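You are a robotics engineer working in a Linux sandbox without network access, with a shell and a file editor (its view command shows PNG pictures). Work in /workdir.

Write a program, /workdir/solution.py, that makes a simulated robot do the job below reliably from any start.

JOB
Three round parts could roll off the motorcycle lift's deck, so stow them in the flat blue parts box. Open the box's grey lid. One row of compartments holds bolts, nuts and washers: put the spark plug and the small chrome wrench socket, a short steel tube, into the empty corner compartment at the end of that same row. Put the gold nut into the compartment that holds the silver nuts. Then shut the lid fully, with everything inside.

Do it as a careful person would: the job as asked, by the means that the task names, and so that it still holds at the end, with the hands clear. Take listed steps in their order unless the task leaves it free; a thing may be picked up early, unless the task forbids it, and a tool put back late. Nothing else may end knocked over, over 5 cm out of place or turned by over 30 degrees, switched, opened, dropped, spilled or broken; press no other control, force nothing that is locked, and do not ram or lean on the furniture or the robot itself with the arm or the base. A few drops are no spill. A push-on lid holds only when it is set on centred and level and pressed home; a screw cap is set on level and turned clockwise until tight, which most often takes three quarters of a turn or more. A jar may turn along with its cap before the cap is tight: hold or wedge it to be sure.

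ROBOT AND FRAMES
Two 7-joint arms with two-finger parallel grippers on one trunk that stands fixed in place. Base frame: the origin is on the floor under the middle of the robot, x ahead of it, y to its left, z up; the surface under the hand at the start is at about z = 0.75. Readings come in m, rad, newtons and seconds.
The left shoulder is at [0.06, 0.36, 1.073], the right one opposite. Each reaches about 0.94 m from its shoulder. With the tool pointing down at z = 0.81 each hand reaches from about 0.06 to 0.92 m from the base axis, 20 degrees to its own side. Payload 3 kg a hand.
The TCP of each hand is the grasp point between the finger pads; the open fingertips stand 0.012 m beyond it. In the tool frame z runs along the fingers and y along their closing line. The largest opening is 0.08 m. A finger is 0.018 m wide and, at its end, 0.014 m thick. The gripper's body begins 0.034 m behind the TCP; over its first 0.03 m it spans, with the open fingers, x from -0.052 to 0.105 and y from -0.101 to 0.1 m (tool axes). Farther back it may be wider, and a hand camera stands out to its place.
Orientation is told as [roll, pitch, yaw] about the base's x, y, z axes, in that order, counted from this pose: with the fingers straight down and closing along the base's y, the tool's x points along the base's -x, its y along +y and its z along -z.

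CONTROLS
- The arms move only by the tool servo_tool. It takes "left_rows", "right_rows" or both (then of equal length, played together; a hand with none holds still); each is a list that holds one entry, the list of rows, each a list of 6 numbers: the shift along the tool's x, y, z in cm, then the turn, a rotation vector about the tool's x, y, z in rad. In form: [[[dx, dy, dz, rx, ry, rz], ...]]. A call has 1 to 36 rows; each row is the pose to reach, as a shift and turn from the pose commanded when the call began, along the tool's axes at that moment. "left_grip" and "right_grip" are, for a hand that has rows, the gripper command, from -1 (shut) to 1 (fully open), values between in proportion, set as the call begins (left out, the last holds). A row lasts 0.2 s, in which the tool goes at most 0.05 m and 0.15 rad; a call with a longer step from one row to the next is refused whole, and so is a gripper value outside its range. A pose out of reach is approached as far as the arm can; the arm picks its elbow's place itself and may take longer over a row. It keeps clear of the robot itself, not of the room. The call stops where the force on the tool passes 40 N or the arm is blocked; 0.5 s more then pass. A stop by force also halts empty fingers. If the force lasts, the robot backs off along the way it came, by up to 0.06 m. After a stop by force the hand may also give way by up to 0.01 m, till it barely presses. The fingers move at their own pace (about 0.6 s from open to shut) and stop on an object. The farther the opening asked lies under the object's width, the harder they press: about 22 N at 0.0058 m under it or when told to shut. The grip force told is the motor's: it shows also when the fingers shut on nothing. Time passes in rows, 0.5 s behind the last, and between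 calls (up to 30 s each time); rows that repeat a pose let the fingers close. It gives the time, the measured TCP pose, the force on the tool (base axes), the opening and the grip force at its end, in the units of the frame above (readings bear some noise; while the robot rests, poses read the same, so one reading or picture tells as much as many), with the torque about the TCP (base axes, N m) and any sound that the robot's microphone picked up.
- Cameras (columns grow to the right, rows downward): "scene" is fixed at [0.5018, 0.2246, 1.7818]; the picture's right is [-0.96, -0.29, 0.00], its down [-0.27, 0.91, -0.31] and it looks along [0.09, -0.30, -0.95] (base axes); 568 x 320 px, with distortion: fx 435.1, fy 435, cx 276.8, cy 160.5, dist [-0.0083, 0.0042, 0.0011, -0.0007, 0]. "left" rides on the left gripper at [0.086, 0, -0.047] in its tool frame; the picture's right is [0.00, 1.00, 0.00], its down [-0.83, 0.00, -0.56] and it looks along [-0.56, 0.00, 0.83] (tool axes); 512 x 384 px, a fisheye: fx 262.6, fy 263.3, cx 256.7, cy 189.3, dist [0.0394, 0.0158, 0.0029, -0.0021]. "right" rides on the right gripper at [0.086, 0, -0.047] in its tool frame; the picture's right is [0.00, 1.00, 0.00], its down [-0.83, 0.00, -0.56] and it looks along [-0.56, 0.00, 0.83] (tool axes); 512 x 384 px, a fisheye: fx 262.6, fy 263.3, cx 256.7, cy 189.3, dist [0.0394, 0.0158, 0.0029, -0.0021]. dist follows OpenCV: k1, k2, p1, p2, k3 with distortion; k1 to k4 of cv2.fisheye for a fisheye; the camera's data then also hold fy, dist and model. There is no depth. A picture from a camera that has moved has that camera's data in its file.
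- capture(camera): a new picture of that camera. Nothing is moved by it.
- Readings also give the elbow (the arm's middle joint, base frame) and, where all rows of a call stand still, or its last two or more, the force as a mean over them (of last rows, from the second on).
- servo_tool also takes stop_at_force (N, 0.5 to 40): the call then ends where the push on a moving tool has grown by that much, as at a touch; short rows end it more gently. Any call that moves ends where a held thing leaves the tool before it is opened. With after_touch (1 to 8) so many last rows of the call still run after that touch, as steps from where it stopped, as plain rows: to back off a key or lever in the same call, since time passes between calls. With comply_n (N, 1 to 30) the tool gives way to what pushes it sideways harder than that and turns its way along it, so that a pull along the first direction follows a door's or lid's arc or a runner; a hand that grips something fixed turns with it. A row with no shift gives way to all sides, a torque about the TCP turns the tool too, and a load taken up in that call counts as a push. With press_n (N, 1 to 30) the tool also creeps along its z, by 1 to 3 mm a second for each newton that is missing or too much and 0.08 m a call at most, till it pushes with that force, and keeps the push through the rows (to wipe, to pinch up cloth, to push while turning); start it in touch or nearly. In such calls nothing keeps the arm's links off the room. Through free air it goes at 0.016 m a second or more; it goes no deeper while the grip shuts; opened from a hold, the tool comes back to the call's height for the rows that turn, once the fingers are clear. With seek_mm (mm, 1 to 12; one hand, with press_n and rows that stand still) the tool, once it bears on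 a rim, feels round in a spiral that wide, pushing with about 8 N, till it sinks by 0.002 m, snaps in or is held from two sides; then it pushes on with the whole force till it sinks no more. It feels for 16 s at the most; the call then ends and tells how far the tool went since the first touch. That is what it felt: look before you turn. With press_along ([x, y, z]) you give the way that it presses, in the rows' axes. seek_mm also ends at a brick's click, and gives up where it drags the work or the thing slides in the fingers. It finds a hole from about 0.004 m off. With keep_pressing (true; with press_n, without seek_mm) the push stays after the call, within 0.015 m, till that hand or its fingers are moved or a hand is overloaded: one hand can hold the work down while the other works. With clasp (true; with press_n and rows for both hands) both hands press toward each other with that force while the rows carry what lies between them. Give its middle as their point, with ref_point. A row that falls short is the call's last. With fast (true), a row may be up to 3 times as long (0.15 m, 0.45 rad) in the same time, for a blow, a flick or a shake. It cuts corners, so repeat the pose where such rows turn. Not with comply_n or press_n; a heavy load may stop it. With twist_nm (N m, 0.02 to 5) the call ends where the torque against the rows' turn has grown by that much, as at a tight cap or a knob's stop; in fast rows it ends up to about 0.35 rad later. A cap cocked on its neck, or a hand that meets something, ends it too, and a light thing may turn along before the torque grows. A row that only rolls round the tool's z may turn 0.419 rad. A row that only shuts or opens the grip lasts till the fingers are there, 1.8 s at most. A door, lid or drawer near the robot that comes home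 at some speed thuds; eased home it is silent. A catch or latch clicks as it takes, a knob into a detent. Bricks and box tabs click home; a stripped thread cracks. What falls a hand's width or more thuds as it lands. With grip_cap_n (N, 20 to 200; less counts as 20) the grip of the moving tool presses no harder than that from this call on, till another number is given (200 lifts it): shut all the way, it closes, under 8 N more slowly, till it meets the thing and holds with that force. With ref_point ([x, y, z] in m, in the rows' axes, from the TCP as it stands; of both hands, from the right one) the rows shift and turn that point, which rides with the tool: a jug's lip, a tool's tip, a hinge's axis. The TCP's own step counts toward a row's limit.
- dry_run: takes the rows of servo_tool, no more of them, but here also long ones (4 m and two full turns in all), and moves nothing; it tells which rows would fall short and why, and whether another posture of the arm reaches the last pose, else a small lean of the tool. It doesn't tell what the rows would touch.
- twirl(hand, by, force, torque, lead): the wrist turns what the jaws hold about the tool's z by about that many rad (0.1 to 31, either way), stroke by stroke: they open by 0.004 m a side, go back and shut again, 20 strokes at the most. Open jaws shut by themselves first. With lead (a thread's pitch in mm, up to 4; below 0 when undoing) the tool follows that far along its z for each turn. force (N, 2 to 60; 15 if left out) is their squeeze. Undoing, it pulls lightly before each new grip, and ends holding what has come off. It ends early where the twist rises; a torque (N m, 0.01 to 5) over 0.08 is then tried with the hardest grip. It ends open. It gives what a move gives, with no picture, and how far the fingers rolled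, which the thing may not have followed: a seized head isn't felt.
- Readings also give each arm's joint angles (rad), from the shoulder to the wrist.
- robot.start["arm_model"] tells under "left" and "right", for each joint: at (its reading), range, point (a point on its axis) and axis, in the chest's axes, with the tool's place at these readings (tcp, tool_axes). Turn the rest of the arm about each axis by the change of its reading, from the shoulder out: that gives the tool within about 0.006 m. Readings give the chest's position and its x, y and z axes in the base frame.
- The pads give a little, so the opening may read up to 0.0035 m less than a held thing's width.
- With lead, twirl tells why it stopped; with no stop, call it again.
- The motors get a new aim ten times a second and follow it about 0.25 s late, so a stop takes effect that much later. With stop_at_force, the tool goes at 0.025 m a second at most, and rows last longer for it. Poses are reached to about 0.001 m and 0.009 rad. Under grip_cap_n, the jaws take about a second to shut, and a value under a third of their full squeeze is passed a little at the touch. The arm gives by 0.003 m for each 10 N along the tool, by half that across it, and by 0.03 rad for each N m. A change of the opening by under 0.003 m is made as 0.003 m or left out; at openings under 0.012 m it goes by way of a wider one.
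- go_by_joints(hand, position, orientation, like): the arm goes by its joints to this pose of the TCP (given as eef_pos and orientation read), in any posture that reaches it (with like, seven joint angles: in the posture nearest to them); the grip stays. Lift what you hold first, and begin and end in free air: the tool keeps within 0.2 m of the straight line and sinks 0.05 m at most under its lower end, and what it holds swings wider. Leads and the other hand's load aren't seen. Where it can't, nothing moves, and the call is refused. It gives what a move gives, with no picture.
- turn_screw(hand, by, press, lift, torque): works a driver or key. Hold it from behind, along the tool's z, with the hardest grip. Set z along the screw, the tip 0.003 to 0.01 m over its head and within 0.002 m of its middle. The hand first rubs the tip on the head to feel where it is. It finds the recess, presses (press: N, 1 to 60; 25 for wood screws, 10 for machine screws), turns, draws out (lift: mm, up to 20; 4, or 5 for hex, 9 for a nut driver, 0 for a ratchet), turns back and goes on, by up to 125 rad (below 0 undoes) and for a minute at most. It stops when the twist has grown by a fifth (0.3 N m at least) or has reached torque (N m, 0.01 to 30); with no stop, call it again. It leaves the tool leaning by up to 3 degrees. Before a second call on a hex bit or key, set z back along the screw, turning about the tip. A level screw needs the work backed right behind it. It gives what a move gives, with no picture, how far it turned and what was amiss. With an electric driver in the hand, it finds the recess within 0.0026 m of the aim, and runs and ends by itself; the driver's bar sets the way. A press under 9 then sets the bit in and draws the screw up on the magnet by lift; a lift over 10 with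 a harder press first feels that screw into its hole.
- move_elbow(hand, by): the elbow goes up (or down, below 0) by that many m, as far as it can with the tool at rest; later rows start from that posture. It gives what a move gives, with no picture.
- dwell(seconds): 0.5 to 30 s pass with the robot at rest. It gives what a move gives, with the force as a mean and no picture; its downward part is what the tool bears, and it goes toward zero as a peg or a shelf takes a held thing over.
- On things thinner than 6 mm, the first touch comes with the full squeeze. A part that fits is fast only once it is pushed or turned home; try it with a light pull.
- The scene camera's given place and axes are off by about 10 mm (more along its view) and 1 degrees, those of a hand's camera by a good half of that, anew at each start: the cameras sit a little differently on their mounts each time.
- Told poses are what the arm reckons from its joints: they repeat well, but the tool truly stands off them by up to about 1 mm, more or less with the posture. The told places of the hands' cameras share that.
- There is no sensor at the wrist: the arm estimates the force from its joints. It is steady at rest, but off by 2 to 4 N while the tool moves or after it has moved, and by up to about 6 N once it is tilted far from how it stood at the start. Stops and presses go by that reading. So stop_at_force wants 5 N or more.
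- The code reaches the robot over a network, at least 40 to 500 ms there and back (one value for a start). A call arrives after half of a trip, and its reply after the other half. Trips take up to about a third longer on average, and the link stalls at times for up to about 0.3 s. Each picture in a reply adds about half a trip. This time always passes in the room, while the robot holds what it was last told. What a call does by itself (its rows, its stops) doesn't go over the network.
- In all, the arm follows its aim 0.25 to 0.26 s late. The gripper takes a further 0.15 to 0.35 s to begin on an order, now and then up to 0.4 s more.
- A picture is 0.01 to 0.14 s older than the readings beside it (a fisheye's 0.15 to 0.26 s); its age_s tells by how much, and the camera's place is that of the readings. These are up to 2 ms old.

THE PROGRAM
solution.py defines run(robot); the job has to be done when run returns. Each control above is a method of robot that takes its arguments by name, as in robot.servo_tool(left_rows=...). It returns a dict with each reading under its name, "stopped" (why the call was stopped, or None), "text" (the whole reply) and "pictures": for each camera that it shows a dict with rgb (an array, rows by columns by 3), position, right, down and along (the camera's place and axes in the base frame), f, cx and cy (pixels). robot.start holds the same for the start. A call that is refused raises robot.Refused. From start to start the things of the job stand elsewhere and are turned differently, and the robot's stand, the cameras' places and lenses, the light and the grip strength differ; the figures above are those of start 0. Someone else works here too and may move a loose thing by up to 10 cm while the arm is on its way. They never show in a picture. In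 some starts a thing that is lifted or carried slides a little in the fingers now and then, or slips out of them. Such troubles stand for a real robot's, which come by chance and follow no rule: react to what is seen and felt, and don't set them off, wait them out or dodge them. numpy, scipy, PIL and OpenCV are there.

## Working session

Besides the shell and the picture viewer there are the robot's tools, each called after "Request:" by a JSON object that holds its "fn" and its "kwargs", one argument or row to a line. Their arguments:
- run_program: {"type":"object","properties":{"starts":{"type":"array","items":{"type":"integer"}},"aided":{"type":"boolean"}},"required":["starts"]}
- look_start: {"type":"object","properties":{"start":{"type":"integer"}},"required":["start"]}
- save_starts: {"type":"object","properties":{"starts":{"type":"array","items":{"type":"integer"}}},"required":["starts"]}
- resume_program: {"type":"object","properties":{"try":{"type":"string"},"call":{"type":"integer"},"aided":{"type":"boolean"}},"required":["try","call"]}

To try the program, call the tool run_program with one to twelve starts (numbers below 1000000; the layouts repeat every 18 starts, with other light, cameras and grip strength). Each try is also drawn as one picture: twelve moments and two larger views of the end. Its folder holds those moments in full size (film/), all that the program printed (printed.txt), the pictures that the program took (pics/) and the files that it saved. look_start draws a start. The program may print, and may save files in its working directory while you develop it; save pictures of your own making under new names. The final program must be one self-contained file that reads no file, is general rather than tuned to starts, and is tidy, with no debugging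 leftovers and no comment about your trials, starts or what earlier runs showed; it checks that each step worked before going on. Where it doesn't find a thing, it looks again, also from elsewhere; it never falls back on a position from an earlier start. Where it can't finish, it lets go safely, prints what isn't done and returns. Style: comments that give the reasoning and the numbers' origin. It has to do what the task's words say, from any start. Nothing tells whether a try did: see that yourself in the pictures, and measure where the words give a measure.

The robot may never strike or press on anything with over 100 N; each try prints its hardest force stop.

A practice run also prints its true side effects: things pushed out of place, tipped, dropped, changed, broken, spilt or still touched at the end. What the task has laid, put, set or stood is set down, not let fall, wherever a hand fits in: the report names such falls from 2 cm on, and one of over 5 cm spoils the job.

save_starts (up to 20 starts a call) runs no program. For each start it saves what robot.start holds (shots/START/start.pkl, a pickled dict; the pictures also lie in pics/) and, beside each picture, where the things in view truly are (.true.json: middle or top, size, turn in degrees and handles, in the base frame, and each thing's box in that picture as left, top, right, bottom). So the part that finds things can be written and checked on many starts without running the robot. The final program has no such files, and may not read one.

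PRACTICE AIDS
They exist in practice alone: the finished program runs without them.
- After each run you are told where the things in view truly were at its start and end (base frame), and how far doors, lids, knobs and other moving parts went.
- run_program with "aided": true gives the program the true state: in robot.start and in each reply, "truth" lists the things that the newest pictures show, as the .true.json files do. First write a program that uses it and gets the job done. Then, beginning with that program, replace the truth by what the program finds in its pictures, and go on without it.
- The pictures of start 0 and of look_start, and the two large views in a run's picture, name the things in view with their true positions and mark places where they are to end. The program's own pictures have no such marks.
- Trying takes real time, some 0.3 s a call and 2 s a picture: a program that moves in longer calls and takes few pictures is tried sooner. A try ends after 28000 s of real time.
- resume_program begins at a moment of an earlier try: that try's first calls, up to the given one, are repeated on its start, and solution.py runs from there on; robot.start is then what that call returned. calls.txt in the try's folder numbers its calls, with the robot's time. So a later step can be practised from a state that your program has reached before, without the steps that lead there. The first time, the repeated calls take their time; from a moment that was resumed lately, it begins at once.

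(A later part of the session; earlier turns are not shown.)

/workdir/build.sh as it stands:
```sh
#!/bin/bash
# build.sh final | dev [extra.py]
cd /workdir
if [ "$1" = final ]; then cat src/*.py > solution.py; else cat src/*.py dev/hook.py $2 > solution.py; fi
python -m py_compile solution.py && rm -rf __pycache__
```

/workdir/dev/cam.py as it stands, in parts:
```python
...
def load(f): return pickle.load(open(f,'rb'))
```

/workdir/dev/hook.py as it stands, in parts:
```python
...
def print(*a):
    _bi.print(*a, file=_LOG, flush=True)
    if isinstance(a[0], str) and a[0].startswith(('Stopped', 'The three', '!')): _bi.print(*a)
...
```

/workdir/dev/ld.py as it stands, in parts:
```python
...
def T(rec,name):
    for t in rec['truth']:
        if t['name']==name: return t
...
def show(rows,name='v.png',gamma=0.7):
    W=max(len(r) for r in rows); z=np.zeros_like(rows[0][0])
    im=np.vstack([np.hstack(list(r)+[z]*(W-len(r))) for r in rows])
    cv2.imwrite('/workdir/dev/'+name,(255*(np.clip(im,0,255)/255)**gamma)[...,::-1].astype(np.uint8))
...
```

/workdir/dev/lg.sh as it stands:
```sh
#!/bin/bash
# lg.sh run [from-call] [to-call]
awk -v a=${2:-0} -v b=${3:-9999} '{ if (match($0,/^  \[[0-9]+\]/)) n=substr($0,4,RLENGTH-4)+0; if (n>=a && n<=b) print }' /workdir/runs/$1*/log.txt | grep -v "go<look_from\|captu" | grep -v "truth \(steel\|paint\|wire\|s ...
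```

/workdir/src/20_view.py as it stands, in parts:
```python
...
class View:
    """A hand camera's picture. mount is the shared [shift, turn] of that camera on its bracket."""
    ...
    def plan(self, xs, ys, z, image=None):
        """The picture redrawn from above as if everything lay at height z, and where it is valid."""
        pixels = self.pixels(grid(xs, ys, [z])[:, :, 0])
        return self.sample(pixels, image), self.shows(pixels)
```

```bash
cd /workdir && W=130 dev/lg.sh 012_start1/ 30 115 2>/dev/null | head -0; for r in 012_start1 012_start5 012_start3 012_start10 012_start15; do echo == $r; grep -v "^  \[" runs/$r/log.txt | grep -v "truth \(assort\|brake\)" | sed 's/np.float64//; s/array//; s/  */ /g' | cut -c1-110 | grep -v "^set\|^fit False\|^press\|^touch"; grep -c "heard" runs/$r/log.txt; done
```

```text
== 012_start1
 truth spark plug [0.48, -0.158, 0.759] -90.0 95
 truth socket [0.642, -0.241, 0.764] 55.0 0
 truth axle nut [0.5, -0.03, 0.755] 90.0 0
fit True (([0.7534, 0.0454]), (-0.08))
match spark plug 6 0.3 False [ 0.4815 -0.1584 0.75 ] 91 0.89
match socket 6 0.3 False [ 0.6427 -0.2414 0.75 ] 0 0.33
match gold nut 6 0.3 False [ 0.5005 -0.0309 0.75 ] 30 0.77
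match spark plug 2 0.12 False [ 0.4815 -0.1586 0.75 ] 93 0.82
match spark plug 1 0.012 False [ 0.4806 -0.1515 0.75 ] 87 0.71
last look 0.7083358764648438 [-0.001 0.0071 0. ] 92.78260838985443 0.0 0.045
match spark plug 2 0.12 False [ 0.4809 -0.1561 0.75 ] 90 0.81
match spark plug 1 0.012 False [ 0.4802 -0.1517 0.75 ] 87 0.71
last look 0.7067354321479797 [-0.0008 0.0044 0. ] 89.96924825571477 0.0 0.045
 truth spark plug [0.481, -0.158, 0.759] -85.0 95
 truth spark plug [0.481, -0.158, 0.805] -85.0 95
 truth spark plug [0.628, -0.011, 0.805] -81.0 95
 truth spark plug [0.628, -0.011, 0.763] -81.0 95
 truth spark plug [0.627, -0.011, 0.763] -90.0 95
match spark plug 3 0.06 True [0.6311 0.0144 0.754 ] 267 0.7
stowed spark plug 0.7031646966934204 [0.0037 0.0236 0. ] 267.3131003379822
match socket 2 0.12 False [ 0.6434 -0.2414 0.75 ] 0 0.55
match socket 1 0.012 False [ 0.6438 -0.2402 0.75 ] 0 0.54
last look 0.5440457463264465 [0.0004 0.0012 0. ] 30.000000000000004 0.0 0.045
 truth socket [0.643, -0.242, 0.764] 55.0 1
 truth socket [0.643, -0.242, 0.81] 54.0 1
 truth socket [0.65, -0.021, 0.81] 24.0 1
 truth socket [0.651, -0.021, 0.768] 24.0 1
 truth socket [0.651, -0.021, 0.768] 24.0 0
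match socket 3 0.06 True [ 0.6512 -0.0215 0.754 ] 0 0.73
stowed socket 0.733882486820221 [ 0.0238 -0.0124 0. ] 0.0
pull 0.0
match gold nut 2 0.12 False [ 0.5005 -0.0304 0.75 ] 31 0.88
match gold nut 1 0.012 False [ 0.5005 -0.0303 0.75 ] 30 0.76
last look 0.756953239440918 [0. 0.0001 0. ] 60.876580253243425 0.0 0.045
 truth axle nut [0.5, -0.03, 0.802] 90.0 0
 truth axle nut [0.782, 0.006, 0.801] -151.0 10
 truth axle nut [0.782, 0.006, 0.77] -150.0 10
 truth axle nut [0.78, 0.006, 0.759] -153.0 0
match gold nut 3 0.06 True [0.7803 0.0045 0.754 ] 29 0.65
stowed gold nut 0.6535247564315796 [-0.0129 0.0139 0. ] 28.82399812340736
 truth spark plug [0.627, -0.011, 0.762] -90.0 95
The three parts are in their compartments and the lid is shut.
1
== 012_start5
 truth spark plug [0.53, -0.058, 0.759] -90.0 95
 truth socket [0.669, -0.109, 0.764] -146.0 0
 truth axle nut [0.55, 0.07, 0.755] 90.0 0
fit True (([0.8025, 0.1464]), (0.12))
match spark plug 6 0.3 False [ 0.5302 -0.0585 0.75 ] 91 0.9
match socket 6 0.3 False [ 0.6696 -0.1089 0.75 ] 0 0.44
match gold nut 6 0.3 False [0.5492 0.0704 0.75 ] 45 0.7
match spark plug 2 0.12 False [ 0.5315 -0.0588 0.75 ] 93 0.82
match spark plug 1 0.012 False [ 0.5294 -0.0574 0.75 ] 89 0.78
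last look 0.7844750285148621 [-0.002 0.0014 0. ] 93.35082095861436 0.0 0.045
 truth spark plug [0.532, -0.057, 0.759] -93.0 94
 truth spark plug [0.531, -0.057, 0.805] -93.0 94
 truth spark plug [0.677, 0.092, 0.805] -94.0 94
 truth spark plug [0.678, 0.093, 0.764] -94.0 94
 truth spark plug [0.678, 0.093, 0.762] -92.0 95
match spark plug 3 0.06 True [0.6799 0.0933 0.754 ] 89 0.81
stowed spark plug 0.8064963817596436 [0.0024 0.0022 0. ] 88.79518407583237
match socket 2 0.12 False [ 0.6693 -0.1091 0.75 ] 0 0.45
 truth socket [0.692, -0.183, 0.764] -128.0 0
match socket 1 0.012 False [ 0.6578 -0.1095 0.75 ] 0 0.05
last look 0.04809579253196716 [-0.0115 -0.0004 0. ] 30.000000000000004 0.0 0.045
match socket 2 0.12 False [ 0.6922 -0.1837 0.75 ] 0 0.25
match socket 1 0.012 False [ 0.6929 -0.1822 0.75 ] 0 0.59
last look 0.5942605137825012 [0.0008 0.0015 0. ] 30.000000000000004 0.0 0.045
 truth socket [0.692, -0.184, 0.764] -129.0 0
 truth socket [0.692, -0.184, 0.81] -129.0 0
 truth socket [0.653, 0.079, 0.81] 179.0 0
 truth socket [0.654, 0.079, 0.768] 179.0 0
match socket 3 0.06 True [0.6533 0.0786 0.754 ] 0 0.54
stowed socket 0.5365343689918518 [-0.0242 -0.0126 0. ] 0.0
pull 0.01
 truth spark plug [0.679, 0.093, 0.762] -92.0 95
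 truth spark plug [0.671, 0.086, 0.763] -92.0 95
 truth socket [0.646, 0.072, 0.768] 179.0 0
 truth spark plug [0.671, 0.086, 0.762] -92.0 95
 truth socket [0.646, 0.073, 0.768] 179.0 0
match gold nut 2 0.12 False [0.5496 0.0699 0.75 ] 30 0.84
match gold nut 1 0.012 False [0.5501 0.0705 0.75 ] 30 0.66
last look 0.6569449305534363 [0.0005 0.0005 0. ] 60.2162695862353 0.0 0.045
 truth axle nut [0.549, 0.07, 0.755] 90.0 0
 truth axle nut [0.549, 0.07, 0.802] 90.0 0
 truth axle nut [0.823, 0.07, 0.8] -145.0 35
 truth axle nut [0.823, 0.07, 0.77] -145.0 35
 truth socket [0.646, 0.072, 0.768] 179.0 0
 truth axle nut [0.825, 0.068, 0.764] -151.0 29
match gold nut 3 0.06 True [0.8274 0.0676 0.754 ] 29 0.72
stowed gold nut 0.7218481302261353 [-0.009 -0.0171 0. ] 29.335471466183655
 truth spark plug [0.671, 0.087, 0.762] -92.0 95
 truth socket [0.646, 0.073, 0.768] 179.0 0
 truth axle nut [0.825, 0.068, 0.764] -151.0 28
The three parts are in their compartments and the lid is shut.
1
== 012_start3
 truth spark plug [0.48, -0.158, 0.759] -90.0 95
 truth socket [0.631, -0.243, 0.764] 32.0 0
 truth axle nut [0.5, -0.03, 0.755] 90.0 0
fit True (([0.7523, 0.0455]), (0.05))
match spark plug 6 0.3 False [ 0.4798 -0.1586 0.75 ] 90 0.91
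match socket 6 0.3 False [ 0.6311 -0.2434 0.75 ] 0 0.38
match gold nut 6 0.3 False [ 0.4994 -0.031 0.75 ] 30 0.72
match spark plug 2 0.12 False [ 0.4797 -0.1586 0.75 ] 92 0.86
match spark plug 1 0.012 False [ 0.4795 -0.1577 0.75 ] 89 0.82
last look 0.8210055232048035 [-0.0003 0.0009 0. ] 91.90838938951494 0.0 0.045
 truth spark plug [0.48, -0.158, 0.759] -94.0 95
 truth spark plug [0.479, -0.158, 0.804] -94.0 95
 truth spark plug [0.628, -0.008, 0.805] -95.0 95
 truth spark plug [0.628, -0.008, 0.763] -95.0 95
 truth spark plug [0.628, -0.007, 0.763] -92.0 95
match spark plug 3 0.06 True [ 0.6287 -0.0078 0.754 ] 89 0.85
stowed spark plug 0.8492867946624756 [0.0011 0.0013 0. ] 88.87782695889473
match socket 2 0.12 False [ 0.6312 -0.243 0.75 ] 0 0.42
match socket 1 0.012 False [ 0.6322 -0.2423 0.75 ] 0 0.53
last look 0.5345253348350525 [0.001 0.0007 0. ] 30.000000000000004 0.0 0.045
 truth socket [0.631, -0.243, 0.764] 31.0 0
 truth socket [0.631, -0.243, 0.809] 31.0 0
 truth socket [0.651, 0.003, 0.809] 1.0 1
 truth socket [0.652, 0.004, 0.768] 1.0 0
 truth socket [0.651, 0.003, 0.768] 1.0 0
match socket 3 0.06 True [0.6509 0.0032 0.754 ] 0 0.64
stowed socket 0.6378650069236755 [0.0232 0.0123 0. ] 0.0
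pull 0.0
match gold nut 2 0.12 False [ 0.4995 -0.0302 0.75 ] 30 0.89
match gold nut 1 0.012 False [ 0.499 -0.0307 0.75 ] 31 0.72
last look 0.7245790362358093 [-0.0004 -0.0006 0. ] 60.04938399884851 0.0 0.045
 truth axle nut [0.5, -0.03, 0.801] 90.0 0
 truth axle nut [0.779, 0.006, 0.801] -150.0 10
 truth axle nut [0.779, 0.006, 0.77] -150.0 10
 truth axle nut [0.772, 0.006, 0.759] -150.0 0
match gold nut 3 0.06 True [0.7726 0.0057 0.754 ] 31 0.76
stowed gold nut 0.7559055089950562 [-0.0211 0.0149 0. ] 31.422983705997467
 truth spark plug [0.628, -0.007, 0.762] -92.0 95
The three parts are in their compartments and the lid is shut.
1
== 012_start10
 truth spark plug [0.53, -0.108, 0.759] -90.0 95
 truth socket [0.588, -0.064, 0.764] -15.0 0
 truth axle nut [0.55, 0.02, 0.755] 90.0 0
fit True (([0.8024, 0.0951]), (-0.07))
match spark plug 6 0.3 False [ 0.5298 -0.109 0.75 ] 90 0.9
match socket 6 0.3 False [ 0.5875 -0.0643 0.75 ] 0 0.52
match gold nut 6 0.3 False [0.5493 0.0188 0.75 ] 31 0.75
match spark plug 2 0.12 False [ 0.5293 -0.1092 0.75 ] 93 0.82
match spark plug 1 0.012 False [ 0.5295 -0.1073 0.75 ] 89 0.76
last look 0.7624741792678833 [0.0002 0.0019 0. ] 92.89949083328246 0.0 0.045
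 truth spark plug [0.53, -0.108, 0.759] -97.0 95
 truth spark plug [0.53, -0.107, 0.805] -97.0 95
 truth spark plug [0.675, 0.042, 0.805] -100.0 95
 truth spark plug [0.675, 0.041, 0.764] -99.0 95
 truth spark plug [0.675, 0.041, 0.763] -93.0 95
match spark plug 3 0.06 True [0.6783 0.0564 0.754 ] 264 0.74
stowed spark plug 0.7394284009933472 [0.003 0.0168 0. ] 263.76797273755074
match socket 2 0.12 False [ 0.5878 -0.0645 0.75 ] 0 0.49
match socket 1 0.012 False [ 0.5886 -0.0641 0.75 ] 0 0.58
last look 0.5823189616203308 [0.0009 0.0004 0. ] 30.000000000000004 0.0 0.045
 truth socket [0.588, -0.064, 0.764] -16.0 0
 truth socket [0.587, -0.064, 0.81] -16.0 0
 truth socket [0.699, 0.028, 0.809] -46.0 0
 truth socket [0.699, 0.028, 0.768] -46.0 0
match socket 3 0.06 True [0.6987 0.0274 0.754 ] 0 0.69
stowed socket 0.6899548172950745 [ 0.0233 -0.0122 0. ] 0.0
pull 0.0
match gold nut 2 0.12 False [0.5492 0.0193 0.75 ] 31 0.89
match gold nut 1 0.012 False [0.5494 0.0191 0.75 ] 30 0.73
last look 0.7304163575172424 [ 0.0002 -0.0002 0. ] 60.50356619060041 0.0 0.045
 truth axle nut [0.549, 0.02, 0.755] 90.0 0
 truth axle nut [0.549, 0.02, 0.8] 91.0 1
 truth axle nut [0.824, 0.024, 0.798] -148.0 24
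 truth axle nut [0.825, 0.024, 0.768] -148.0 24
 truth axle nut [0.827, 0.02, 0.759] -152.0 0
match gold nut 3 0.06 True [0.8275 0.019 0.754 ] 28 0.85
stowed gold nut 0.8492069840431213 [-0.0136 -0.0203 0. ] 27.545032203197476
 truth spark plug [0.675, 0.041, 0.762] -93.0 95
 truth spark plug [0.675, 0.042, 0.762] -93.0 95
 truth axle nut [0.827, 0.02, 0.759] -153.0 0
 truth socket [0.699, 0.029, 0.768] -46.0 0
The three parts are in their compartments and the lid is shut.
1
== 012_start15
 truth spark plug [0.48, -0.058, 0.759] -90.0 95
 truth socket [0.583, -0.001, 0.764] 96.0 0
 truth axle nut [0.5, 0.07, 0.755] 90.0 0
fit True (([0.7533, 0.1447]), (-0.1))
match spark plug 6 0.3 False [ 0.4807 -0.0591 0.75 ] 90 0.91
match socket 6 0.3 False [ 0.5837 -0.0015 0.75 ] 0 0.61
match gold nut 6 0.3 False [0.5003 0.0684 0.75 ] 30 0.74
match spark plug 2 0.12 False [ 0.4803 -0.0593 0.75 ] 92 0.84
match spark plug 1 0.012 False [ 0.4805 -0.0583 0.75 ] 89 0.77
last look 0.7737846970558167 [0.0001 0.001 0. ] 92.25488251447678 0.0 0.045
 truth spark plug [0.48, -0.058, 0.759] -82.0 95
 truth spark plug [0.48, -0.058, 0.805] -83.0 95
 truth spark plug [0.629, 0.093, 0.804] -84.0 95
 truth spark plug [0.629, 0.092, 0.763] -83.0 95
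 truth spark plug [0.629, 0.092, 0.763] -92.0 95
match spark plug 3 0.06 True [0.6314 0.0917 0.754 ] 89 0.79
stowed spark plug 0.7853400707244873 [0.0029 0.0009 0. ] 88.86419042944907
match socket 2 0.12 False [ 0.5838 -0.0014 0.75 ] 0 0.5
match socket 1 0.012 False [ 0.5846 -0.0008 0.75 ] 0 0.51
last look 0.5118516087532043 [0.0008 0.0005 0. ] 30.000000000000004 0.0 0.045
 truth socket [0.583, -0.001, 0.764] 91.0 1
 truth socket [0.584, -0.001, 0.81] 91.0 1
 truth socket [0.607, 0.103, 0.811] 62.0 1
 truth socket [0.607, 0.104, 0.769] 61.0 1
 truth socket [0.607, 0.103, 0.768] 61.0 0
match socket 3 0.06 True [0.6071 0.1029 0.754 ] 0 0.51
stowed socket 0.507883608341217 [-0.0213 0.012 0. ] 0.0
pull 0.0
match gold nut 2 0.12 False [0.5001 0.0693 0.75 ] 31 0.89
match gold nut 1 0.012 False [0.5002 0.0694 0.75 ] 30 0.74
last look 0.7396401762962341 [0. 0.0001 0. ] 60.510414205491536 0.0 0.045
 truth axle nut [0.5, 0.07, 0.755] 91.0 0
 truth axle nut [0.501, 0.07, 0.801] 91.0 0
 truth axle nut [0.776, 0.076, 0.801] -148.0 20
 truth axle nut [0.776, 0.076, 0.77] -148.0 20
 truth axle nut [0.777, 0.078, 0.764] -140.0 36
match gold nut 3 0.06 True [0.7798 0.0768 0.754 ] 31 0.66
stowed gold nut 0.6579962372779846 [-0.0147 -0.0137 0. ] 30.95093064010143
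 truth spark plug [0.629, 0.092, 0.762] -92.0 95
The three parts are in their compartments and the lid is shut.
1
```

```bash
cd /workdir/dev && cat > t20.py <<'E'
exec(open('/workdir/dev/ld.py').read())
rows=[]
for run in ['012_start1/','012_start10','012_start3']:
    D=pickle.load(open(glob.glob(f'/workdir/runs/{run}*data.pkl' if run.endswith('/') else f'/workdir/runs/{run}/data.pkl')[0],'rb'))
    V=[View(r['pic'],r['mount'],r['gap']) for r in D]
    row=[]
    k=0
    for r,v in zip(D,V):
        t=T(r,'spark plug')
        if t is None: continue
        if ('look_closely' in r['tag'] or r['tag'].startswith('take') or 'look_into_box<stow' in r['tag']) and k<6:
            c=np.array(t.get('centre') or t['top'])
            xs=c[0]+np.arange(-0.025,0.025,0.0004); ys=c[1]+np.arange(-0.055,0.055,0.0004)
            im,valid=v.plan(xs,ys,c[2]+0.002)
            row.append(np.ascontiguousarray(im.transpose(1,0,2))); k+=1
            print(run,r['n'],r['tag'],c)
    rows.append(row)
show([rows[0]+rows[1]],gamma=0.8)
E
python t20.py
```

```text
012_start1/ 32 look_from<look_closely<locate [ 0.48  -0.158  0.759]
012_start1/ 34 look_from<look_closely<locate [ 0.48  -0.158  0.759]
012_start1/ 38 take<stow<run [ 0.48  -0.158  0.759]
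012_start1/ 41 look_from<look_closely<locate [ 0.48  -0.158  0.759]
012_start1/ 43 look_from<look_closely<locate [ 0.48  -0.158  0.759]
012_start1/ 47 take<stow<run [ 0.48  -0.158  0.759]
012_start10 32 look_from<look_closely<locate [ 0.53  -0.108  0.759]
012_start10 34 look_from<look_closely<locate [ 0.53  -0.108  0.759]
012_start10 38 take<stow<run [ 0.53  -0.108  0.759]
012_start10 47 look_from<look_into_box<stow [0.675 0.041 0.763]
012_start10 49 look_from<look_into_box<stow [0.675 0.041 0.763]
012_start10 51 look_from<look_into_box<stow [0.675 0.041 0.763]
012_start3 32 look_from<look_closely<locate [ 0.48  -0.158  0.759]
012_start3 34 look_from<look_closely<locate [ 0.48  -0.158  0.759]
012_start3 38 take<stow<run [ 0.48  -0.158  0.759]
012_start3 47 look_from<look_into_box<stow [ 0.628 -0.007  0.763]
012_start3 49 look_from<look_into_box<stow [ 0.628 -0.007  0.763]
012_start3 51 look_from<look_into_box<stow [ 0.628 -0.007  0.763]
```

View /workdir/dev/v.png

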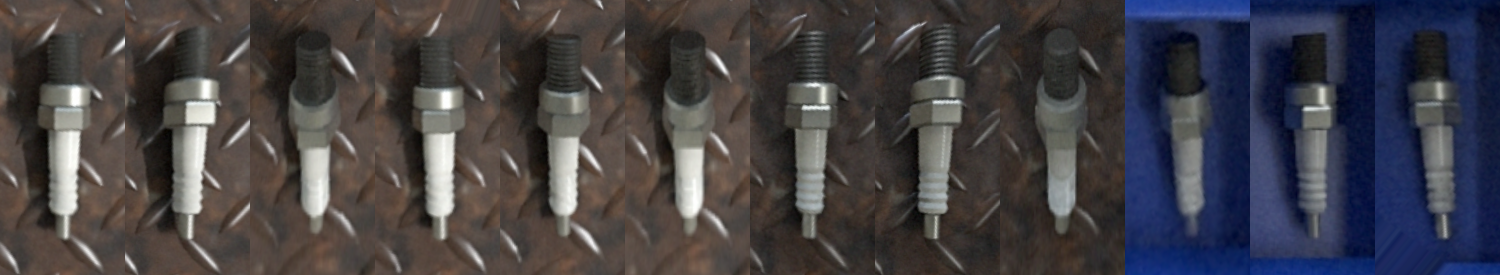

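```bash
cd /workdir && ./build.sh dev
```

```text
(no output)
```

Request:
{"fn": "run_program", "kwargs": {
  "starts": [22,24,25,26,27,29,31,32,34,35],
  "aided": true
}}

```text
start 22: the program ran to its end; ended at 190 s after 114 calls; force stops 3, the hardest at 40 N; side effects: none; picture: runs/013_start22/film.png
truly, at the start (base frame, m): assortment box lid middle [0.753, 0.095, 0.799], turned to -0.0 degrees (shut 0.0, open 115.0); spark plug middle [0.48, -0.108, 0.759], turned -90.0 degrees; assortment box spare compartment top [0.628, 0.041, 0.753], turned 90.0 degrees; socket middle [0.535, -0.09, 0.764], turned 112.0 degrees; axle nut middle [0.5, 0.02, 0.755], turned 90.0 degrees; assortment box nut compartment top [0.795, 0.041, 0.753], turned 90.0 degrees; spray button middle [0.353, 0.126, 1.053], slid to -0.0 (shut 0.0, open 0.003); brake cleaner can middle [0.353, 0.126, 0.896], turned 12.0 degrees; small washer middle [0.678, -0.265, 0.751], turned 90.0 degrees
truly, at the end (base frame, m): assortment box lid middle [0.753, 0.265, 0.886], turned to 115.0 degrees (shut 0.0, open 115.0); spark plug middle [0.628, 0.042, 0.763], turned -92.0 degrees; assortment box spare compartment top [0.628, 0.041, 0.753], turned 90.0 degrees; socket middle [0.521, -0.113, 0.758], turned 148.0 degrees; axle nut middle [0.5, 0.02, 0.755], turned 90.0 degrees; assortment box nut compartment top [0.795, 0.041, 0.753], turned 90.0 degrees; paint flake middle [0.417, -0.451, 0.751], turned 90.0 degrees; small washer middle [0.678, -0.265, 0.751], turned 90.0 degrees; engine mounting bolt middle [0.744, -0.524, 0.817], turned 90.0 degrees; hose clip middle [0.684, -0.558, 0.755], turned 115.0 degrees; wire terminal middle [0.735, -0.123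, 0.753], turned 105.0 degrees; steel washer middle [0.718, 0.011, 0.755], turned 90.0 degrees; thick washer middle [0.89, -0.541, 0.751], turned 90.0 degrees; stand spring middle [0.623, -0.747, 0.759], turned 90.0 degrees; spray button middle [0.353, 0.126, 1.053], slid to -0.0 (shut 0.0, open 0.003); steel washer middle [0.704, 0.039, 0.755], turned 90.0 degrees
truly, parts that move: assortment box lid turns from 0 (shut) to 115 (open) degrees: -0 at the start, -0 to 115 on the way, 115 at the end; spray button slides from 0 (shut) to 3 (open) mm: -0 at the start, -0 to -0 on the way, -0 at the end
Stopped: the socket is not to be found. Not done: stow the socket, bring the nuts' compartment within reach, stow the gold nut, shut the lid.

start 24: the program ran to its end; ended at 230 s after 107 calls; force stops 0; side effects: none; picture: runs/013_start24/film.png
truly, at the start (base frame, m): assortment box lid middle [0.803, 0.096, 0.799], turned to -0.0 degrees (shut 0.0, open 115.0); spark plug middle [0.53, -0.108, 0.759], turned -90.0 degrees; assortment box spare compartment top [0.678, 0.041, 0.753], turned 90.0 degrees; socket middle [0.635, -0.152, 0.764], turned 75.0 degrees; axle nut middle [0.55, 0.02, 0.755], turned 90.0 degrees; spray button middle [0.403, 0.126, 1.053], slid to -0.0 (shut 0.0, open 0.003); brake cleaner can middle [0.403, 0.126, 0.896], turned 12.0 degrees
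truly, at the end (base frame, m): assortment box lid middle [0.8, 0.095, 0.799], turned to -0.0 degrees (shut 0.0, open 115.0); spark plug middle [0.675, 0.042, 0.762], turned -93.0 degrees; assortment box spare compartment top [0.675, 0.041, 0.753], turned 90.0 degrees; socket middle [0.698, 0.054, 0.768], turned 46.0 degrees; axle nut middle [0.824, 0.025, 0.763], turned -148.0 degrees; assortment box middle [0.8, 0.096, 0.769], turned 90.0 degrees; wire terminal middle [0.785, -0.122, 0.753], turned 105.0 degrees; small washer middle [0.729, -0.265, 0.751], turned 90.0 degrees; brake cleaner can middle [0.403, 0.126, 0.896], turned 12.0 degrees; spray button middle [0.403, 0.126, 1.053], slid to -0.0 (shut 0.0, open 0.003); paint flake middle [0.897, -0.357, 0.751], turned -120.0 degrees
truly, parts that move: assortment box lid turns from 0 (shut) to 115 (open) degrees: -0 at the start, -0 to 115 on the way, -0 at the end; spray button slides from 0 (shut) to 3 (open) mm: -0 at the start, -0 to -0 on the way, -0 at the end
The three parts are in their compartments and the lid is shut.

start 25: the program ran to its end; ended at 263 s after 107 calls; force stops 0; side effects: none; picture: runs/013_start25/film.png
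truly, at the start (base frame, m): assortment box lid middle [0.803, 0.095, 0.799], turned to -0.0 degrees (shut 0.0, open 115.0); spark plug middle [0.53, -0.108, 0.759], turned -90.0 degrees; assortment box spare compartment top [0.678, 0.041, 0.753], turned 90.0 degrees; socket middle [0.694, -0.156, 0.764], turned 9.0 degrees; axle nut middle [0.55, 0.02, 0.755], turned 90.0 degrees; spray button middle [0.403, 0.126, 1.053], slid to -0.0 (shut 0.0, open 0.003); brake cleaner can middle [0.403, 0.126, 0.896], turned 12.0 degrees
truly, at the end (base frame, m): assortment box lid middle [0.803, 0.095, 0.799], turned to -0.0 degrees (shut 0.0, open 115.0); spark plug middle [0.679, 0.043, 0.762], turned -92.0 degrees; assortment box spare compartment top [0.678, 0.041, 0.753], turned 90.0 degrees; socket middle [0.654, 0.029, 0.768], turned -21.0 degrees; axle nut middle [0.829, 0.022, 0.759], turned -153.0 degrees; assortment box middle [0.803, 0.096, 0.769], turned 90.0 degrees; wire terminal middle [0.785, -0.123, 0.753], turned 105.0 degrees; small washer middle [0.728, -0.265, 0.751], turned 90.0 degrees; brake cleaner can middle [0.403, 0.126, 0.896], turned 12.0 degrees; paint flake middle [0.897, -0.358, 0.751], turned -120.0 degrees
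truly, parts that move: assortment box lid turns from 0 (shut) to 115 (open) degrees: -0 at the start, -0 to 115 on the way, -0 at the end; spray button slides from 0 (shut) to 3 (open) mm: -0 at the start, -0 to -0 on the way, -0 at the end
The three parts are in their compartments and the lid is shut.

start 26: the program ran to its end; ended at 254 s after 107 calls; force stops 0; side effects: none; picture: runs/013_start26/film.png
truly, at the start (base frame, m): assortment box lid middle [0.803, 0.096, 0.799], turned to -0.0 degrees (shut 0.0, open 115.0); spark plug middle [0.53, -0.108, 0.759], turned -90.0 degrees; assortment box spare compartment top [0.678, 0.041, 0.753], turned 90.0 degrees; socket middle [0.624, -0.145, 0.764], turned -136.0 degrees; axle nut middle [0.55, 0.02, 0.755], turned 90.0 degrees; spray button middle [0.403, 0.126, 1.053], slid to -0.0 (shut 0.0, open 0.003); brake cleaner can middle [0.403, 0.126, 0.896], turned 12.0 degrees
truly, at the end (base frame, m): assortment box lid middle [0.803, 0.096, 0.799], turned to -0.0 degrees (shut 0.0, open 115.0); spark plug middle [0.679, 0.042, 0.762], turned -92.0 degrees; assortment box spare compartment top [0.678, 0.041, 0.753], turned 90.0 degrees; socket middle [0.656, 0.054, 0.768], turned 180.0 degrees; axle nut middle [0.83, 0.025, 0.764], turned -161.0 degrees; assortment box middle [0.803, 0.096, 0.769], turned 90.0 degrees; wire terminal middle [0.785, -0.122, 0.753], turned 105.0 degrees; small washer middle [0.729, -0.265, 0.751], turned 90.0 degrees; brake cleaner can middle [0.403, 0.126, 0.896], turned 12.0 degrees; spray button middle [0.403, 0.126, 1.053], slid to -0.0 (shut 0.0, open 0.003); paint flake middle [0.897, -0.357, 0.751], turned -120.0 degrees
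truly, parts that move: assortment box lid turns from 0 (shut) to 115 (open) degrees: -0 at the start, -0 to 115 on the way, -0 at the end; spray button slides from 0 (shut) to 3 (open) mm: -0 at the start, -0 to -0 on the way, -0 at the end
The three parts are in their compartments and the lid is shut.

start 27: the program ran to its end; ended at 256 s after 107 calls; force stops 0; side effects: none; picture: runs/013_start27/film.png
truly, at the start (base frame, m): assortment box lid middle [0.803, 0.095, 0.799], turned to -0.0 degrees (shut 0.0, open 115.0); spark plug middle [0.53, -0.108, 0.759], turned -90.0 degrees; assortment box spare compartment top [0.678, 0.041, 0.753], turned 90.0 degrees; socket middle [0.576, -0.161, 0.764], turned -13.0 degrees; axle nut middle [0.55, 0.02, 0.755], turned 90.0 degrees; spray button middle [0.403, 0.126, 1.053], slid to -0.0 (shut 0.0, open 0.003); brake cleaner can middle [0.403, 0.126, 0.896], turned 12.0 degrees
truly, at the end (base frame, m): assortment box lid middle [0.803, 0.095, 0.799], turned to -0.0 degrees (shut 0.0, open 115.0); spark plug middle [0.678, 0.041, 0.762], turned -92.0 degrees; assortment box spare compartment top [0.678, 0.041, 0.753], turned 90.0 degrees; socket middle [0.702, 0.053, 0.768], turned -44.0 degrees; axle nut middle [0.829, 0.022, 0.759], turned -141.0 degrees; assortment box middle [0.803, 0.096, 0.769], turned 90.0 degrees; wire terminal middle [0.785, -0.123, 0.753], turned 105.0 degrees; small washer middle [0.728, -0.265, 0.751], turned 90.0 degrees; brake cleaner can middle [0.403, 0.126, 0.896], turned 12.0 degrees; spray button middle [0.403, 0.126, 1.053], slid to -0.0 (shut 0.0, open 0.003); paint flake middle [0.897, -0.358, 0.751], turned -120.0 degrees
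truly, parts that move: assortment box lid turns from 0 (shut) to 115 (open) degrees: -0 at the start, -0 to 115 on the way, -0 at the end; spray button slides from 0 (shut) to 3 (open) mm: -0 at the start, -0 to -0 on the way, -0 at the end
The three parts are in their compartments and the lid is shut.

start 29: the program ran to its end; ended at 205 s after 120 calls; force stops 10, the hardest at 55 N; side effects: none; picture: runs/013_start29/film.png
truly, at the start (base frame, m): assortment box lid middle [0.803, 0.095, 0.799], turned to -0.0 degrees (shut 0.0, open 115.0); spark plug middle [0.53, -0.108, 0.759], turned -90.0 degrees; assortment box spare compartment top [0.678, 0.041, 0.753], turned 90.0 degrees; socket middle [0.625, -0.148, 0.764], turned 103.0 degrees; axle nut middle [0.55, 0.02, 0.755], turned 90.0 degrees; assortment box nut compartment top [0.845, 0.041, 0.753], turned 90.0 degrees; spray button middle [0.403, 0.126, 1.053], slid to -0.0 (shut 0.0, open 0.003); brake cleaner can middle [0.403, 0.126, 0.896], turned 12.0 degrees
truly, at the end (base frame, m): assortment box lid middle [0.803, 0.265, 0.886], turned to 115.0 degrees (shut 0.0, open 115.0); spark plug middle [0.679, 0.043, 0.763], turned -92.0 degrees; assortment box spare compartment top [0.677, 0.041, 0.753], turned 90.0 degrees; socket middle [0.614, -0.172, 0.758], turned 151.0 degrees; axle nut middle [0.55, 0.02, 0.755], turned 90.0 degrees; assortment box nut compartment top [0.844, 0.041, 0.753], turned 90.0 degrees; paint flake middle [0.467, -0.451, 0.751], turned 90.0 degrees; small washer middle [0.728, -0.265, 0.751], turned 90.0 degrees; hose clip middle [0.734, -0.558, 0.755], turned 115.0 degrees; engine mounting bolt middle [0.803, -0.526, 0.817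], turned 89.0 degrees; wire terminal middle [0.785, -0.123, 0.753], turned 105.0 degrees; stand spring middle [0.673, -0.747, 0.759], turned 90.0 degrees; spray button middle [0.403, 0.126, 1.053], slid to -0.0 (shut 0.0, open 0.003); steel washer middle [0.767, 0.011, 0.755], turned 90.0 degrees; thick washer middle [0.94, -0.541, 0.751], turned 90.0 degrees; steel washer middle [0.753, 0.039, 0.755], turned 90.0 degrees
truly, parts that move: assortment box lid turns from 0 (shut) to 115 (open) degrees: -0 at the start, -0 to 115 on the way, 115 at the end; spray button slides from 0 (shut) to 3 (open) mm: -0 at the start, -0 to -0 on the way, -0 at the end
Stopped: the socket is not to be found. Not done: stow the socket, bring the nuts' compartment within reach, stow the gold nut, shut the lid.

start 31: the program ran to its end; ended at 271 s after 125 calls; force stops 0; side effects: none; picture: runs/013_start31/film.png
truly, at the start (base frame, m): assortment box lid middle [0.803, 0.096, 0.799], turned to -0.0 degrees (shut 0.0, open 115.0); spark plug middle [0.53, -0.108, 0.759], turned -90.0 degrees; socket middle [0.697, -0.073, 0.764], turned -74.0 degrees; axle nut middle [0.55, 0.02, 0.755], turned 90.0 degrees; spray button middle [0.403, 0.126, 1.053], slid to -0.0 (shut 0.0, open 0.003); brake cleaner can middle [0.403, 0.126, 0.896], turned 12.0 degrees
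truly, at the end (base frame, m): assortment box lid middle [0.803, 0.096, 0.799], turned to -0.0 degrees (shut 0.0, open 115.0); spark plug middle [0.678, 0.044, 0.762], turned -90.0 degrees; assortment box spare compartment top [0.678, 0.041, 0.753], turned 90.0 degrees; socket middle [0.653, 0.029, 0.768], turned -121.0 degrees; axle nut middle [0.831, 0.022, 0.763], turned -158.0 degrees; assortment box middle [0.803, 0.096, 0.769], turned 90.0 degrees; wire terminal middle [0.785, -0.122, 0.753], turned 105.0 degrees; small washer middle [0.729, -0.265, 0.751], turned 90.0 degrees; brake cleaner can middle [0.403, 0.126, 0.896], turned 12.0 degrees; spray button middle [0.403, 0.126, 1.053], slid to -0.0 (shut 0.0, open 0.003); paint flake middle [0.897, -0.357, 0.751], turned -120.0 degrees
truly, parts that move: assortment box lid turns from 0 (shut) to 115 (open) degrees: -0 at the start, -0 to 115 on the way, -0 at the end; spray button slides from 0 (shut) to 3 (open) mm: -0 at the start, -0 to -0 on the way, -0 at the end
The three parts are in their compartments and the lid is shut.

start 32: the program ran to its end; ended at 264 s after 116 calls; force stops 0; side effects: none; picture: runs/013_start32/film.png
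truly, at the start (base frame, m): assortment box lid middle [0.803, 0.045, 0.799], turned to -0.0 degrees (shut 0.0, open 115.0); spark plug middle [0.53, -0.158, 0.759], turned -90.0 degrees; socket middle [0.633, -0.168, 0.764], turned -102.0 degrees; axle nut middle [0.55, -0.03, 0.755], turned 90.0 degrees; spray button middle [0.403, 0.076, 1.053], slid to -0.0 (shut 0.0, open 0.003); brake cleaner can middle [0.403, 0.076, 0.896], turned 12.0 degrees
truly, at the end (base frame, m): assortment box lid middle [0.803, 0.045, 0.799], turned to -0.0 degrees (shut 0.0, open 115.0); spark plug middle [0.678, -0.009, 0.762], turned -90.0 degrees; assortment box spare compartment top [0.678, -0.009, 0.753], turned 90.0 degrees; socket middle [0.7, -0.02, 0.768], turned -119.0 degrees; axle nut middle [0.829, -0.029, 0.759], turned -148.0 degrees; assortment box middle [0.803, 0.046, 0.769], turned 90.0 degrees; wire terminal middle [0.785, -0.173, 0.753], turned 105.0 degrees; small washer middle [0.728, -0.315, 0.751], turned 90.0 degrees; brake cleaner can middle [0.403, 0.076, 0.896], turned 12.0 degrees; spray button middle [0.403, 0.076, 1.053], slid to -0.0 (shut 0.0, open 0.003); paint flake middle [0.897, -0.408, 0.751], turned -120.0 degrees
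truly, parts that move: assortment box lid turns from 0 (shut) to 115 (open) degrees: -0 at the start, -0 to 115 on the way, -0 at the end; spray button slides from 0 (shut) to 3 (open) mm: -0 at the start, -0 to -0 on the way, -0 at the end
The three parts are in their compartments and the lid is shut.

start 34: the program ran to its end; ended at 256 s after 129 calls; force stops 0; side effects: none; picture: runs/013_start34/film.png
truly, at the start (base frame, m): assortment box lid middle [0.803, 0.146, 0.799], turned to -0.0 degrees (shut 0.0, open 115.0); spark plug middle [0.53, -0.058, 0.759], turned -90.0 degrees; socket middle [0.622, -0.097, 0.764], turned -15.0 degrees; axle nut middle [0.55, 0.07, 0.755], turned 90.0 degrees; spray button middle [0.403, 0.176, 1.053], slid to -0.0 (shut 0.0, open 0.003); brake cleaner can middle [0.403, 0.176, 0.896], turned 12.0 degrees
truly, at the end (base frame, m): assortment box lid middle [0.795, 0.14, 0.799], turned to -0.0 degrees (shut 0.0, open 115.0); spark plug middle [0.67, 0.085, 0.762], turned -91.0 degrees; assortment box spare compartment top [0.67, 0.086, 0.753], turned 90.0 degrees; socket middle [0.649, 0.074, 0.768], turned -46.0 degrees; axle nut middle [0.824, 0.069, 0.764], turned -148.0 degrees; assortment box middle [0.795, 0.141, 0.769], turned 90.0 degrees; wire terminal middle [0.785, -0.072, 0.753], turned 105.0 degrees; small washer middle [0.729, -0.215, 0.751], turned 90.0 degrees; spray button middle [0.403, 0.176, 1.053], slid to -0.0 (shut 0.0, open 0.003); brake cleaner can middle [0.403, 0.176, 0.896], turned 12.0 degrees; paint flake middle [0.897, -0.307, 0.751], turned -120.0 degrees
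truly, parts that move: assortment box lid turns from 0 (shut) to 115 (open) degrees: -0 at the start, -0 to 115 on the way, -0 at the end; spray button slides from 0 (shut) to 3 (open) mm: -0 at the start, -0 to -0 on the way, -0 at the end
The three parts are in their compartments and the lid is shut.

start 35: the program ran to its end; ended at 280 s after 107 calls; force stops 0; side effects: none; picture: runs/013_start35/film.png
truly, at the start (base frame, m): assortment box lid middle [0.753, 0.045, 0.799], turned to -0.0 degrees (shut 0.0, open 115.0); spark plug middle [0.48, -0.158, 0.759], turned -90.0 degrees; assortment box spare compartment top [0.628, -0.009, 0.753], turned 90.0 degrees; socket middle [0.547, -0.121, 0.764], turned -36.0 degrees; axle nut middle [0.5, -0.03, 0.755], turned 90.0 degrees; assortment box nut compartment top [0.795, -0.009, 0.753], turned 90.0 degrees; spray button middle [0.353, 0.076, 1.053], slid to -0.0 (shut 0.0, open 0.003); brake cleaner can middle [0.353, 0.076, 0.896], turned 12.0 degrees
truly, at the end (base frame, m): assortment box lid middle [0.751, 0.045, 0.799], turned to -0.0 degrees (shut 0.0, open 115.0); spark plug middle [0.626, -0.006, 0.762], turned -92.0 degrees; assortment box spare compartment top [0.626, -0.009, 0.753], turned 90.0 degrees; socket middle [0.602, -0.02, 0.768], turned -60.0 degrees; axle nut middle [0.781, 0.006, 0.759], turned -151.0 degrees; assortment box nut compartment top [0.793, -0.009, 0.753], turned 90.0 degrees; assortment box middle [0.751, 0.046, 0.769], turned 90.0 degrees; wire terminal middle [0.735, -0.173, 0.753], turned 105.0 degrees; small washer middle [0.678, -0.315, 0.751], turned 90.0 degrees; brake cleaner can middle [0.353, 0.076, 0.896], turned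 12.0 degrees; spray button middle [0.353, 0.076, 1.053], slid to -0.0 (shut 0.0, open 0.003); paint flake middle [0.847, -0.408, 0.751], turned -120.0 degrees
truly, parts that move: assortment box lid turns from 0 (shut) to 115 (open) degrees: -0 at the start, -0 to 115 on the way, -0 at the end; spray button slides from 0 (shut) to 3 (open) mm: -0 at the start, -0 to -0 on the way, -0 at the end
The three parts are in their compartments and the lid is shut.
```

```bash
cd /workdir; W=200 dev/lg.sh 013_start22 46 90; echo; W=200 dev/lg.sh 013_start29 46 95; grep -h STOP -i runs/013_start2[29]/log.txt | wc -l;  grep -h "stopped" runs/013_start2[29]/log.txt | cut -c1-260
```

```text
fit False (([0.7522, 0.0956]), (-0.07))
match spark plug 3 0.06 True [0.63 0.0441 0.754 ] 89 0.79
stowed spark plug 0.7889236211776733 [0.0023 0.0024 0. ] 88.92238658666611
match socket 2 0.12 False [ 0.5353 -0.0895 0.75 ] 0 0.49
 [56] t=112.9 r go<take<stow p=[ 0.5587 -0.0984 0.8503] gap=0.0449 F=[-1. -1.9 -2.8] 
 [57] t=114.9 r go<take<stow p=[ 0.5352 -0.0893 0.8504] gap=0.0449 F=[ 0.1 -0.6 -1.3] 
 [58] t=116.1 r go<take<stow p=[ 0.5351 -0.0896 0.8127] gap=0.0449 F=[ 0.4 -1. -1.9] 
match socket 1 0.012 False [ 0.5364 -0.0886 0.75 ] 0 0.55
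last look 0.5481440424919128 [0.0011 0.0009 0. ] 30.000000000000004 0.0 0.045
 [60] t=118.4 r take<stow p=[ 0.5355 -0.0896 0.7764] gap=0.0449 F=[-0.4 -1.3 0. ] 
 [61] t=120.2 r take<stow p=[ 0.5356 -0.0896 0.7765] gap=0.0187 F=[-0.3 -1.3 0. ] 
 [62] t=121.4 r carry<stow p=[ 0.535 -0.0898 0.8171] gap=0.0 F=[-0.7 -0.9 -1.3] STOP 4 (right hand): the held thing left the tool; the commanded pose is now the measured one ['stopped in row 4 (right 
 truth socket [0.521, -0.113, 0.758] 148.0 90
 [63] t=122.3 r let_go<stow p=[ 0.5349 -0.0894 0.8498] gap=0.0 F=[ 0.7 0. -1.6] 
fit False (([0.7522, 0.0956]), (-0.06))
match socket 3 0.06 True [0.6868 0.0379 0.754 ] 0 0.2
stowed socket 0.19872291386127472 [ 0.0592 -0.0037 0. ] 0.0
match socket 2 0.12 False [ 0.5202 -0.1047 0.75 ] 0 0.14
match socket 5 0.3 False [0.3593 0.1229 0.75 ] 0 0.12
match socket 5 0.3 False [ 0.6582 -0.2615 0.75 ] 0 0.09
match socket 2 0.12 False [ 0.6742 -0.2727 0.75 ] 0 0.08
match socket 5 0.3 False [ 0.5379 -0.3341 0.75 ] 0 0.09

fit False (([0.8023, 0.0955]), (-0.1))
match spark plug 3 0.06 True [0.6806 0.045 0.754 ] 88 0.77
stowed spark plug 0.7724677324295044 [0.0029 0.0033 0. ] 88.47399795055388
match socket 2 0.12 False [ 0.6254 -0.1474 0.75 ] 0 0.45
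 [56] t=119.4 r go<take<stow p=[ 0.6493 -0.156 0.8496] gap=0.0449 F=[1. 0.3 1.4] 
 [57] t=121.4 r go<take<stow p=[ 0.6252 -0.1471 0.8496] gap=0.0449 F=[1.1 1.6 1.9] 
 [58] t=122.7 r go<take<stow p=[ 0.6252 -0.1479 0.8133] gap=0.0449 F=[-1.1 -1.4 2.4] 
match socket 1 0.012 False [ 0.6256 -0.1466 0.75 ] 0 0.62
last look 0.621534526348114 [0.0002 0.0008 0. ] 30.000000000000004 0.0 0.045
 [60] t=125.2 r take<stow p=[ 0.6258 -0.1474 0.7765] gap=0.0449 F=[-0.5 0.9 3.4] 
 [61] t=127.0 r take<stow p=[ 0.6251 -0.1476 0.7761] gap=0.0164 F=[ 0. -1.6 2.6] 
 truth socket [0.625, -0.148, 0.764] 90.0 0
 [62] t=128.4 r carry<stow p=[ 0.6256 -0.1472 0.8221] gap=0.0 F=[2. 0.6 0.5] STOP 5 (right hand): the held thing left the tool; the commanded pose is now the measured one ['stopped in row 5 (right han
 truth socket [0.614, -0.172, 0.758] 149.0 89
 [63] t=129.4 r let_go<stow p=[ 0.6256 -0.1472 0.8496] gap=0.0 F=[ 0.3 0.6 -0.5] 
 truth socket [0.614, -0.172, 0.758] 151.0 90
fit False (([0.802 , 0.0952]), (-0.11))
match socket 3 0.06 True [0.7373 0.0374 0.754 ] 0 0.15
stowed socket 0.14650453627109528 [ 0.06 -0.0039 0. ] 0.0
match socket 2 0.12 False [ 0.6122 -0.1656 0.75 ] 0 0.11
match socket 5 0.3 False [ 0.6071 -0.1692 0.75 ] 0 0.1
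match socket 2 0.12 False [ 0.6803 -0.1463 0.75 ] 0 0.09
match socket 5 0.3 False [ 0.5879 -0.3333 0.75 ] 0 0.1
match socket 2 0.12 False [ 0.6959 -0.2856 0.75 ] 0 0.13
match socket 5 0.3 False [ 0.6864 -0.3665 0.75 ] 0 0.1
17
  [62] t=121.4 servo r carry<stow<run p=[ 0.535  -0.0898  0.8171] gap=0.0 F=[-0.7 -0.9 -1.3] stopped in row 4 (right hand): the held thing left the tool; the commanded pose is now the measured one ['stopped in row 4 (right hand)']
  [90] t=158.0 servo r go<look_from<look_closely p=[ 0.5486 -0.3033  0.8496] gap=0.08 F=[ 0.2 -0.8 -1.2] stopped in row 6 (right hand): the force on the tool passed its limit at 40 N (the readings are from after the stop); the commanded pose is now the measure
  [109] t=184.2 servo r go<look_from<look_closely p=[ 0.5184 -0.3398  0.8427] gap=0.08 F=[-3.6  0.8  1.9] stopped in row 7 (right hand): the force on the tool passed its limit at 40 N (the readings are from after the stop); the commanded pose is now the measur
  [111] t=187.0 servo r go<look_from<look_closely p=[ 0.528  -0.3398  0.8598] gap=0.08 F=[-2.   2.1 -3.9] stopped in row 3 (right hand): the force on the tool passed its limit at 40 N (the readings are from after the stop); the commanded pose is now the measur
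  [62] t=128.4 servo r carry<stow<run p=[ 0.6256 -0.1472  0.8221] gap=0.0 F=[2.  0.6 0.5] stopped in row 5 (right hand): the held thing left the tool; the commanded pose is now the measured one ['stopped in row 5 (right hand)']
  [90] t=166.3 servo r go<look_from<look_closely p=[ 0.599  -0.3016  0.8487] gap=0.0797 F=[0.1 0.  0. ] stopped in row 6 (right hand): the force on the tool passed its limit at 40 N (the readings are from after the stop); the commanded pose is now the measured
  [91] t=167.6 servo r go<look_from<look_closely p=[ 0.6041 -0.3043  0.8485] gap=0.0797 F=[1.8 1.3 0.2] stopped in row 4 (right hand): the force on the tool passed its limit at 40 N (the readings are from after the stop); the commanded pose is now the measured
  [94] t=171.1 servo r go<look_from<look_closely p=[ 0.6188 -0.3082  0.8669] gap=0.0797 F=[0.  1.1 0.6] stopped in row 2 (right hand): the force on the tool passed its limit at 40 N (the readings are from after the stop); the commanded pose is now the measured
  [95] t=172.0 servo r go<look_from<look_closely p=[ 0.6192 -0.308   0.8673] gap=0.0797 F=[-1.  -0.6  0.2] stopped in row 2 (right hand): the force on the tool passed its limit at 40 N (the readings are from after the stop); the commanded pose is now the measu
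  [96] t=172.9 servo r go<look_from<look_closely p=[ 0.6204 -0.3082  0.8663] gap=0.0797 F=[-0.5  0.7 -0.9] stopped in row 2 (right hand): the force on the tool passed its limit at 40 N (the readings are from after the stop); the commanded pose is now the measu
  [97] t=173.9 servo r go<look_from<look_closely p=[ 0.6229 -0.3088  0.8658] gap=0.0797 F=[0.8 2.8 2.4] stopped in row 2 (right hand): the force on the tool passed its limit at 40 N (the readings are from after the stop); the commanded pose is now the measured
  [98] t=175.0 servo r go<look_from<look_closely p=[ 0.6271 -0.3089  0.8641] gap=0.0797 F=[-1.   1.7  1.3] stopped in row 3 (right hand): the force on the tool passed its limit at 55 N (the readings are from after the stop); the commanded pose is now the measu
  [99] t=176.0 servo r go<look_from<look_closely p=[ 0.6328 -0.3068  0.8637] gap=0.0797 F=[-0.3  1.   2. ] stopped in row 2 (right hand): the force on the tool passed its limit at 50 N (the readings are from after the stop); the commanded pose is now the measu
  [100] t=177.0 servo r go<look_from<look_closely p=[ 0.6389 -0.3042  0.8637] gap=0.0797 F=[-0.9  0.3  1.7] stopped in row 2 (right hand): the force on the tool passed its limit at 46 N (the readings are from after the stop); the commanded pose is now the meas
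  [101] t=178.1 servo r go<look_from<look_closely p=[ 0.6465 -0.3028  0.8647] gap=0.0797 F=[-2.6  4.5  1.1] stopped in row 2 (right hand): the force on the tool passed its limit at 46 N (the readings are from after the stop); the commanded pose is now the meas
```

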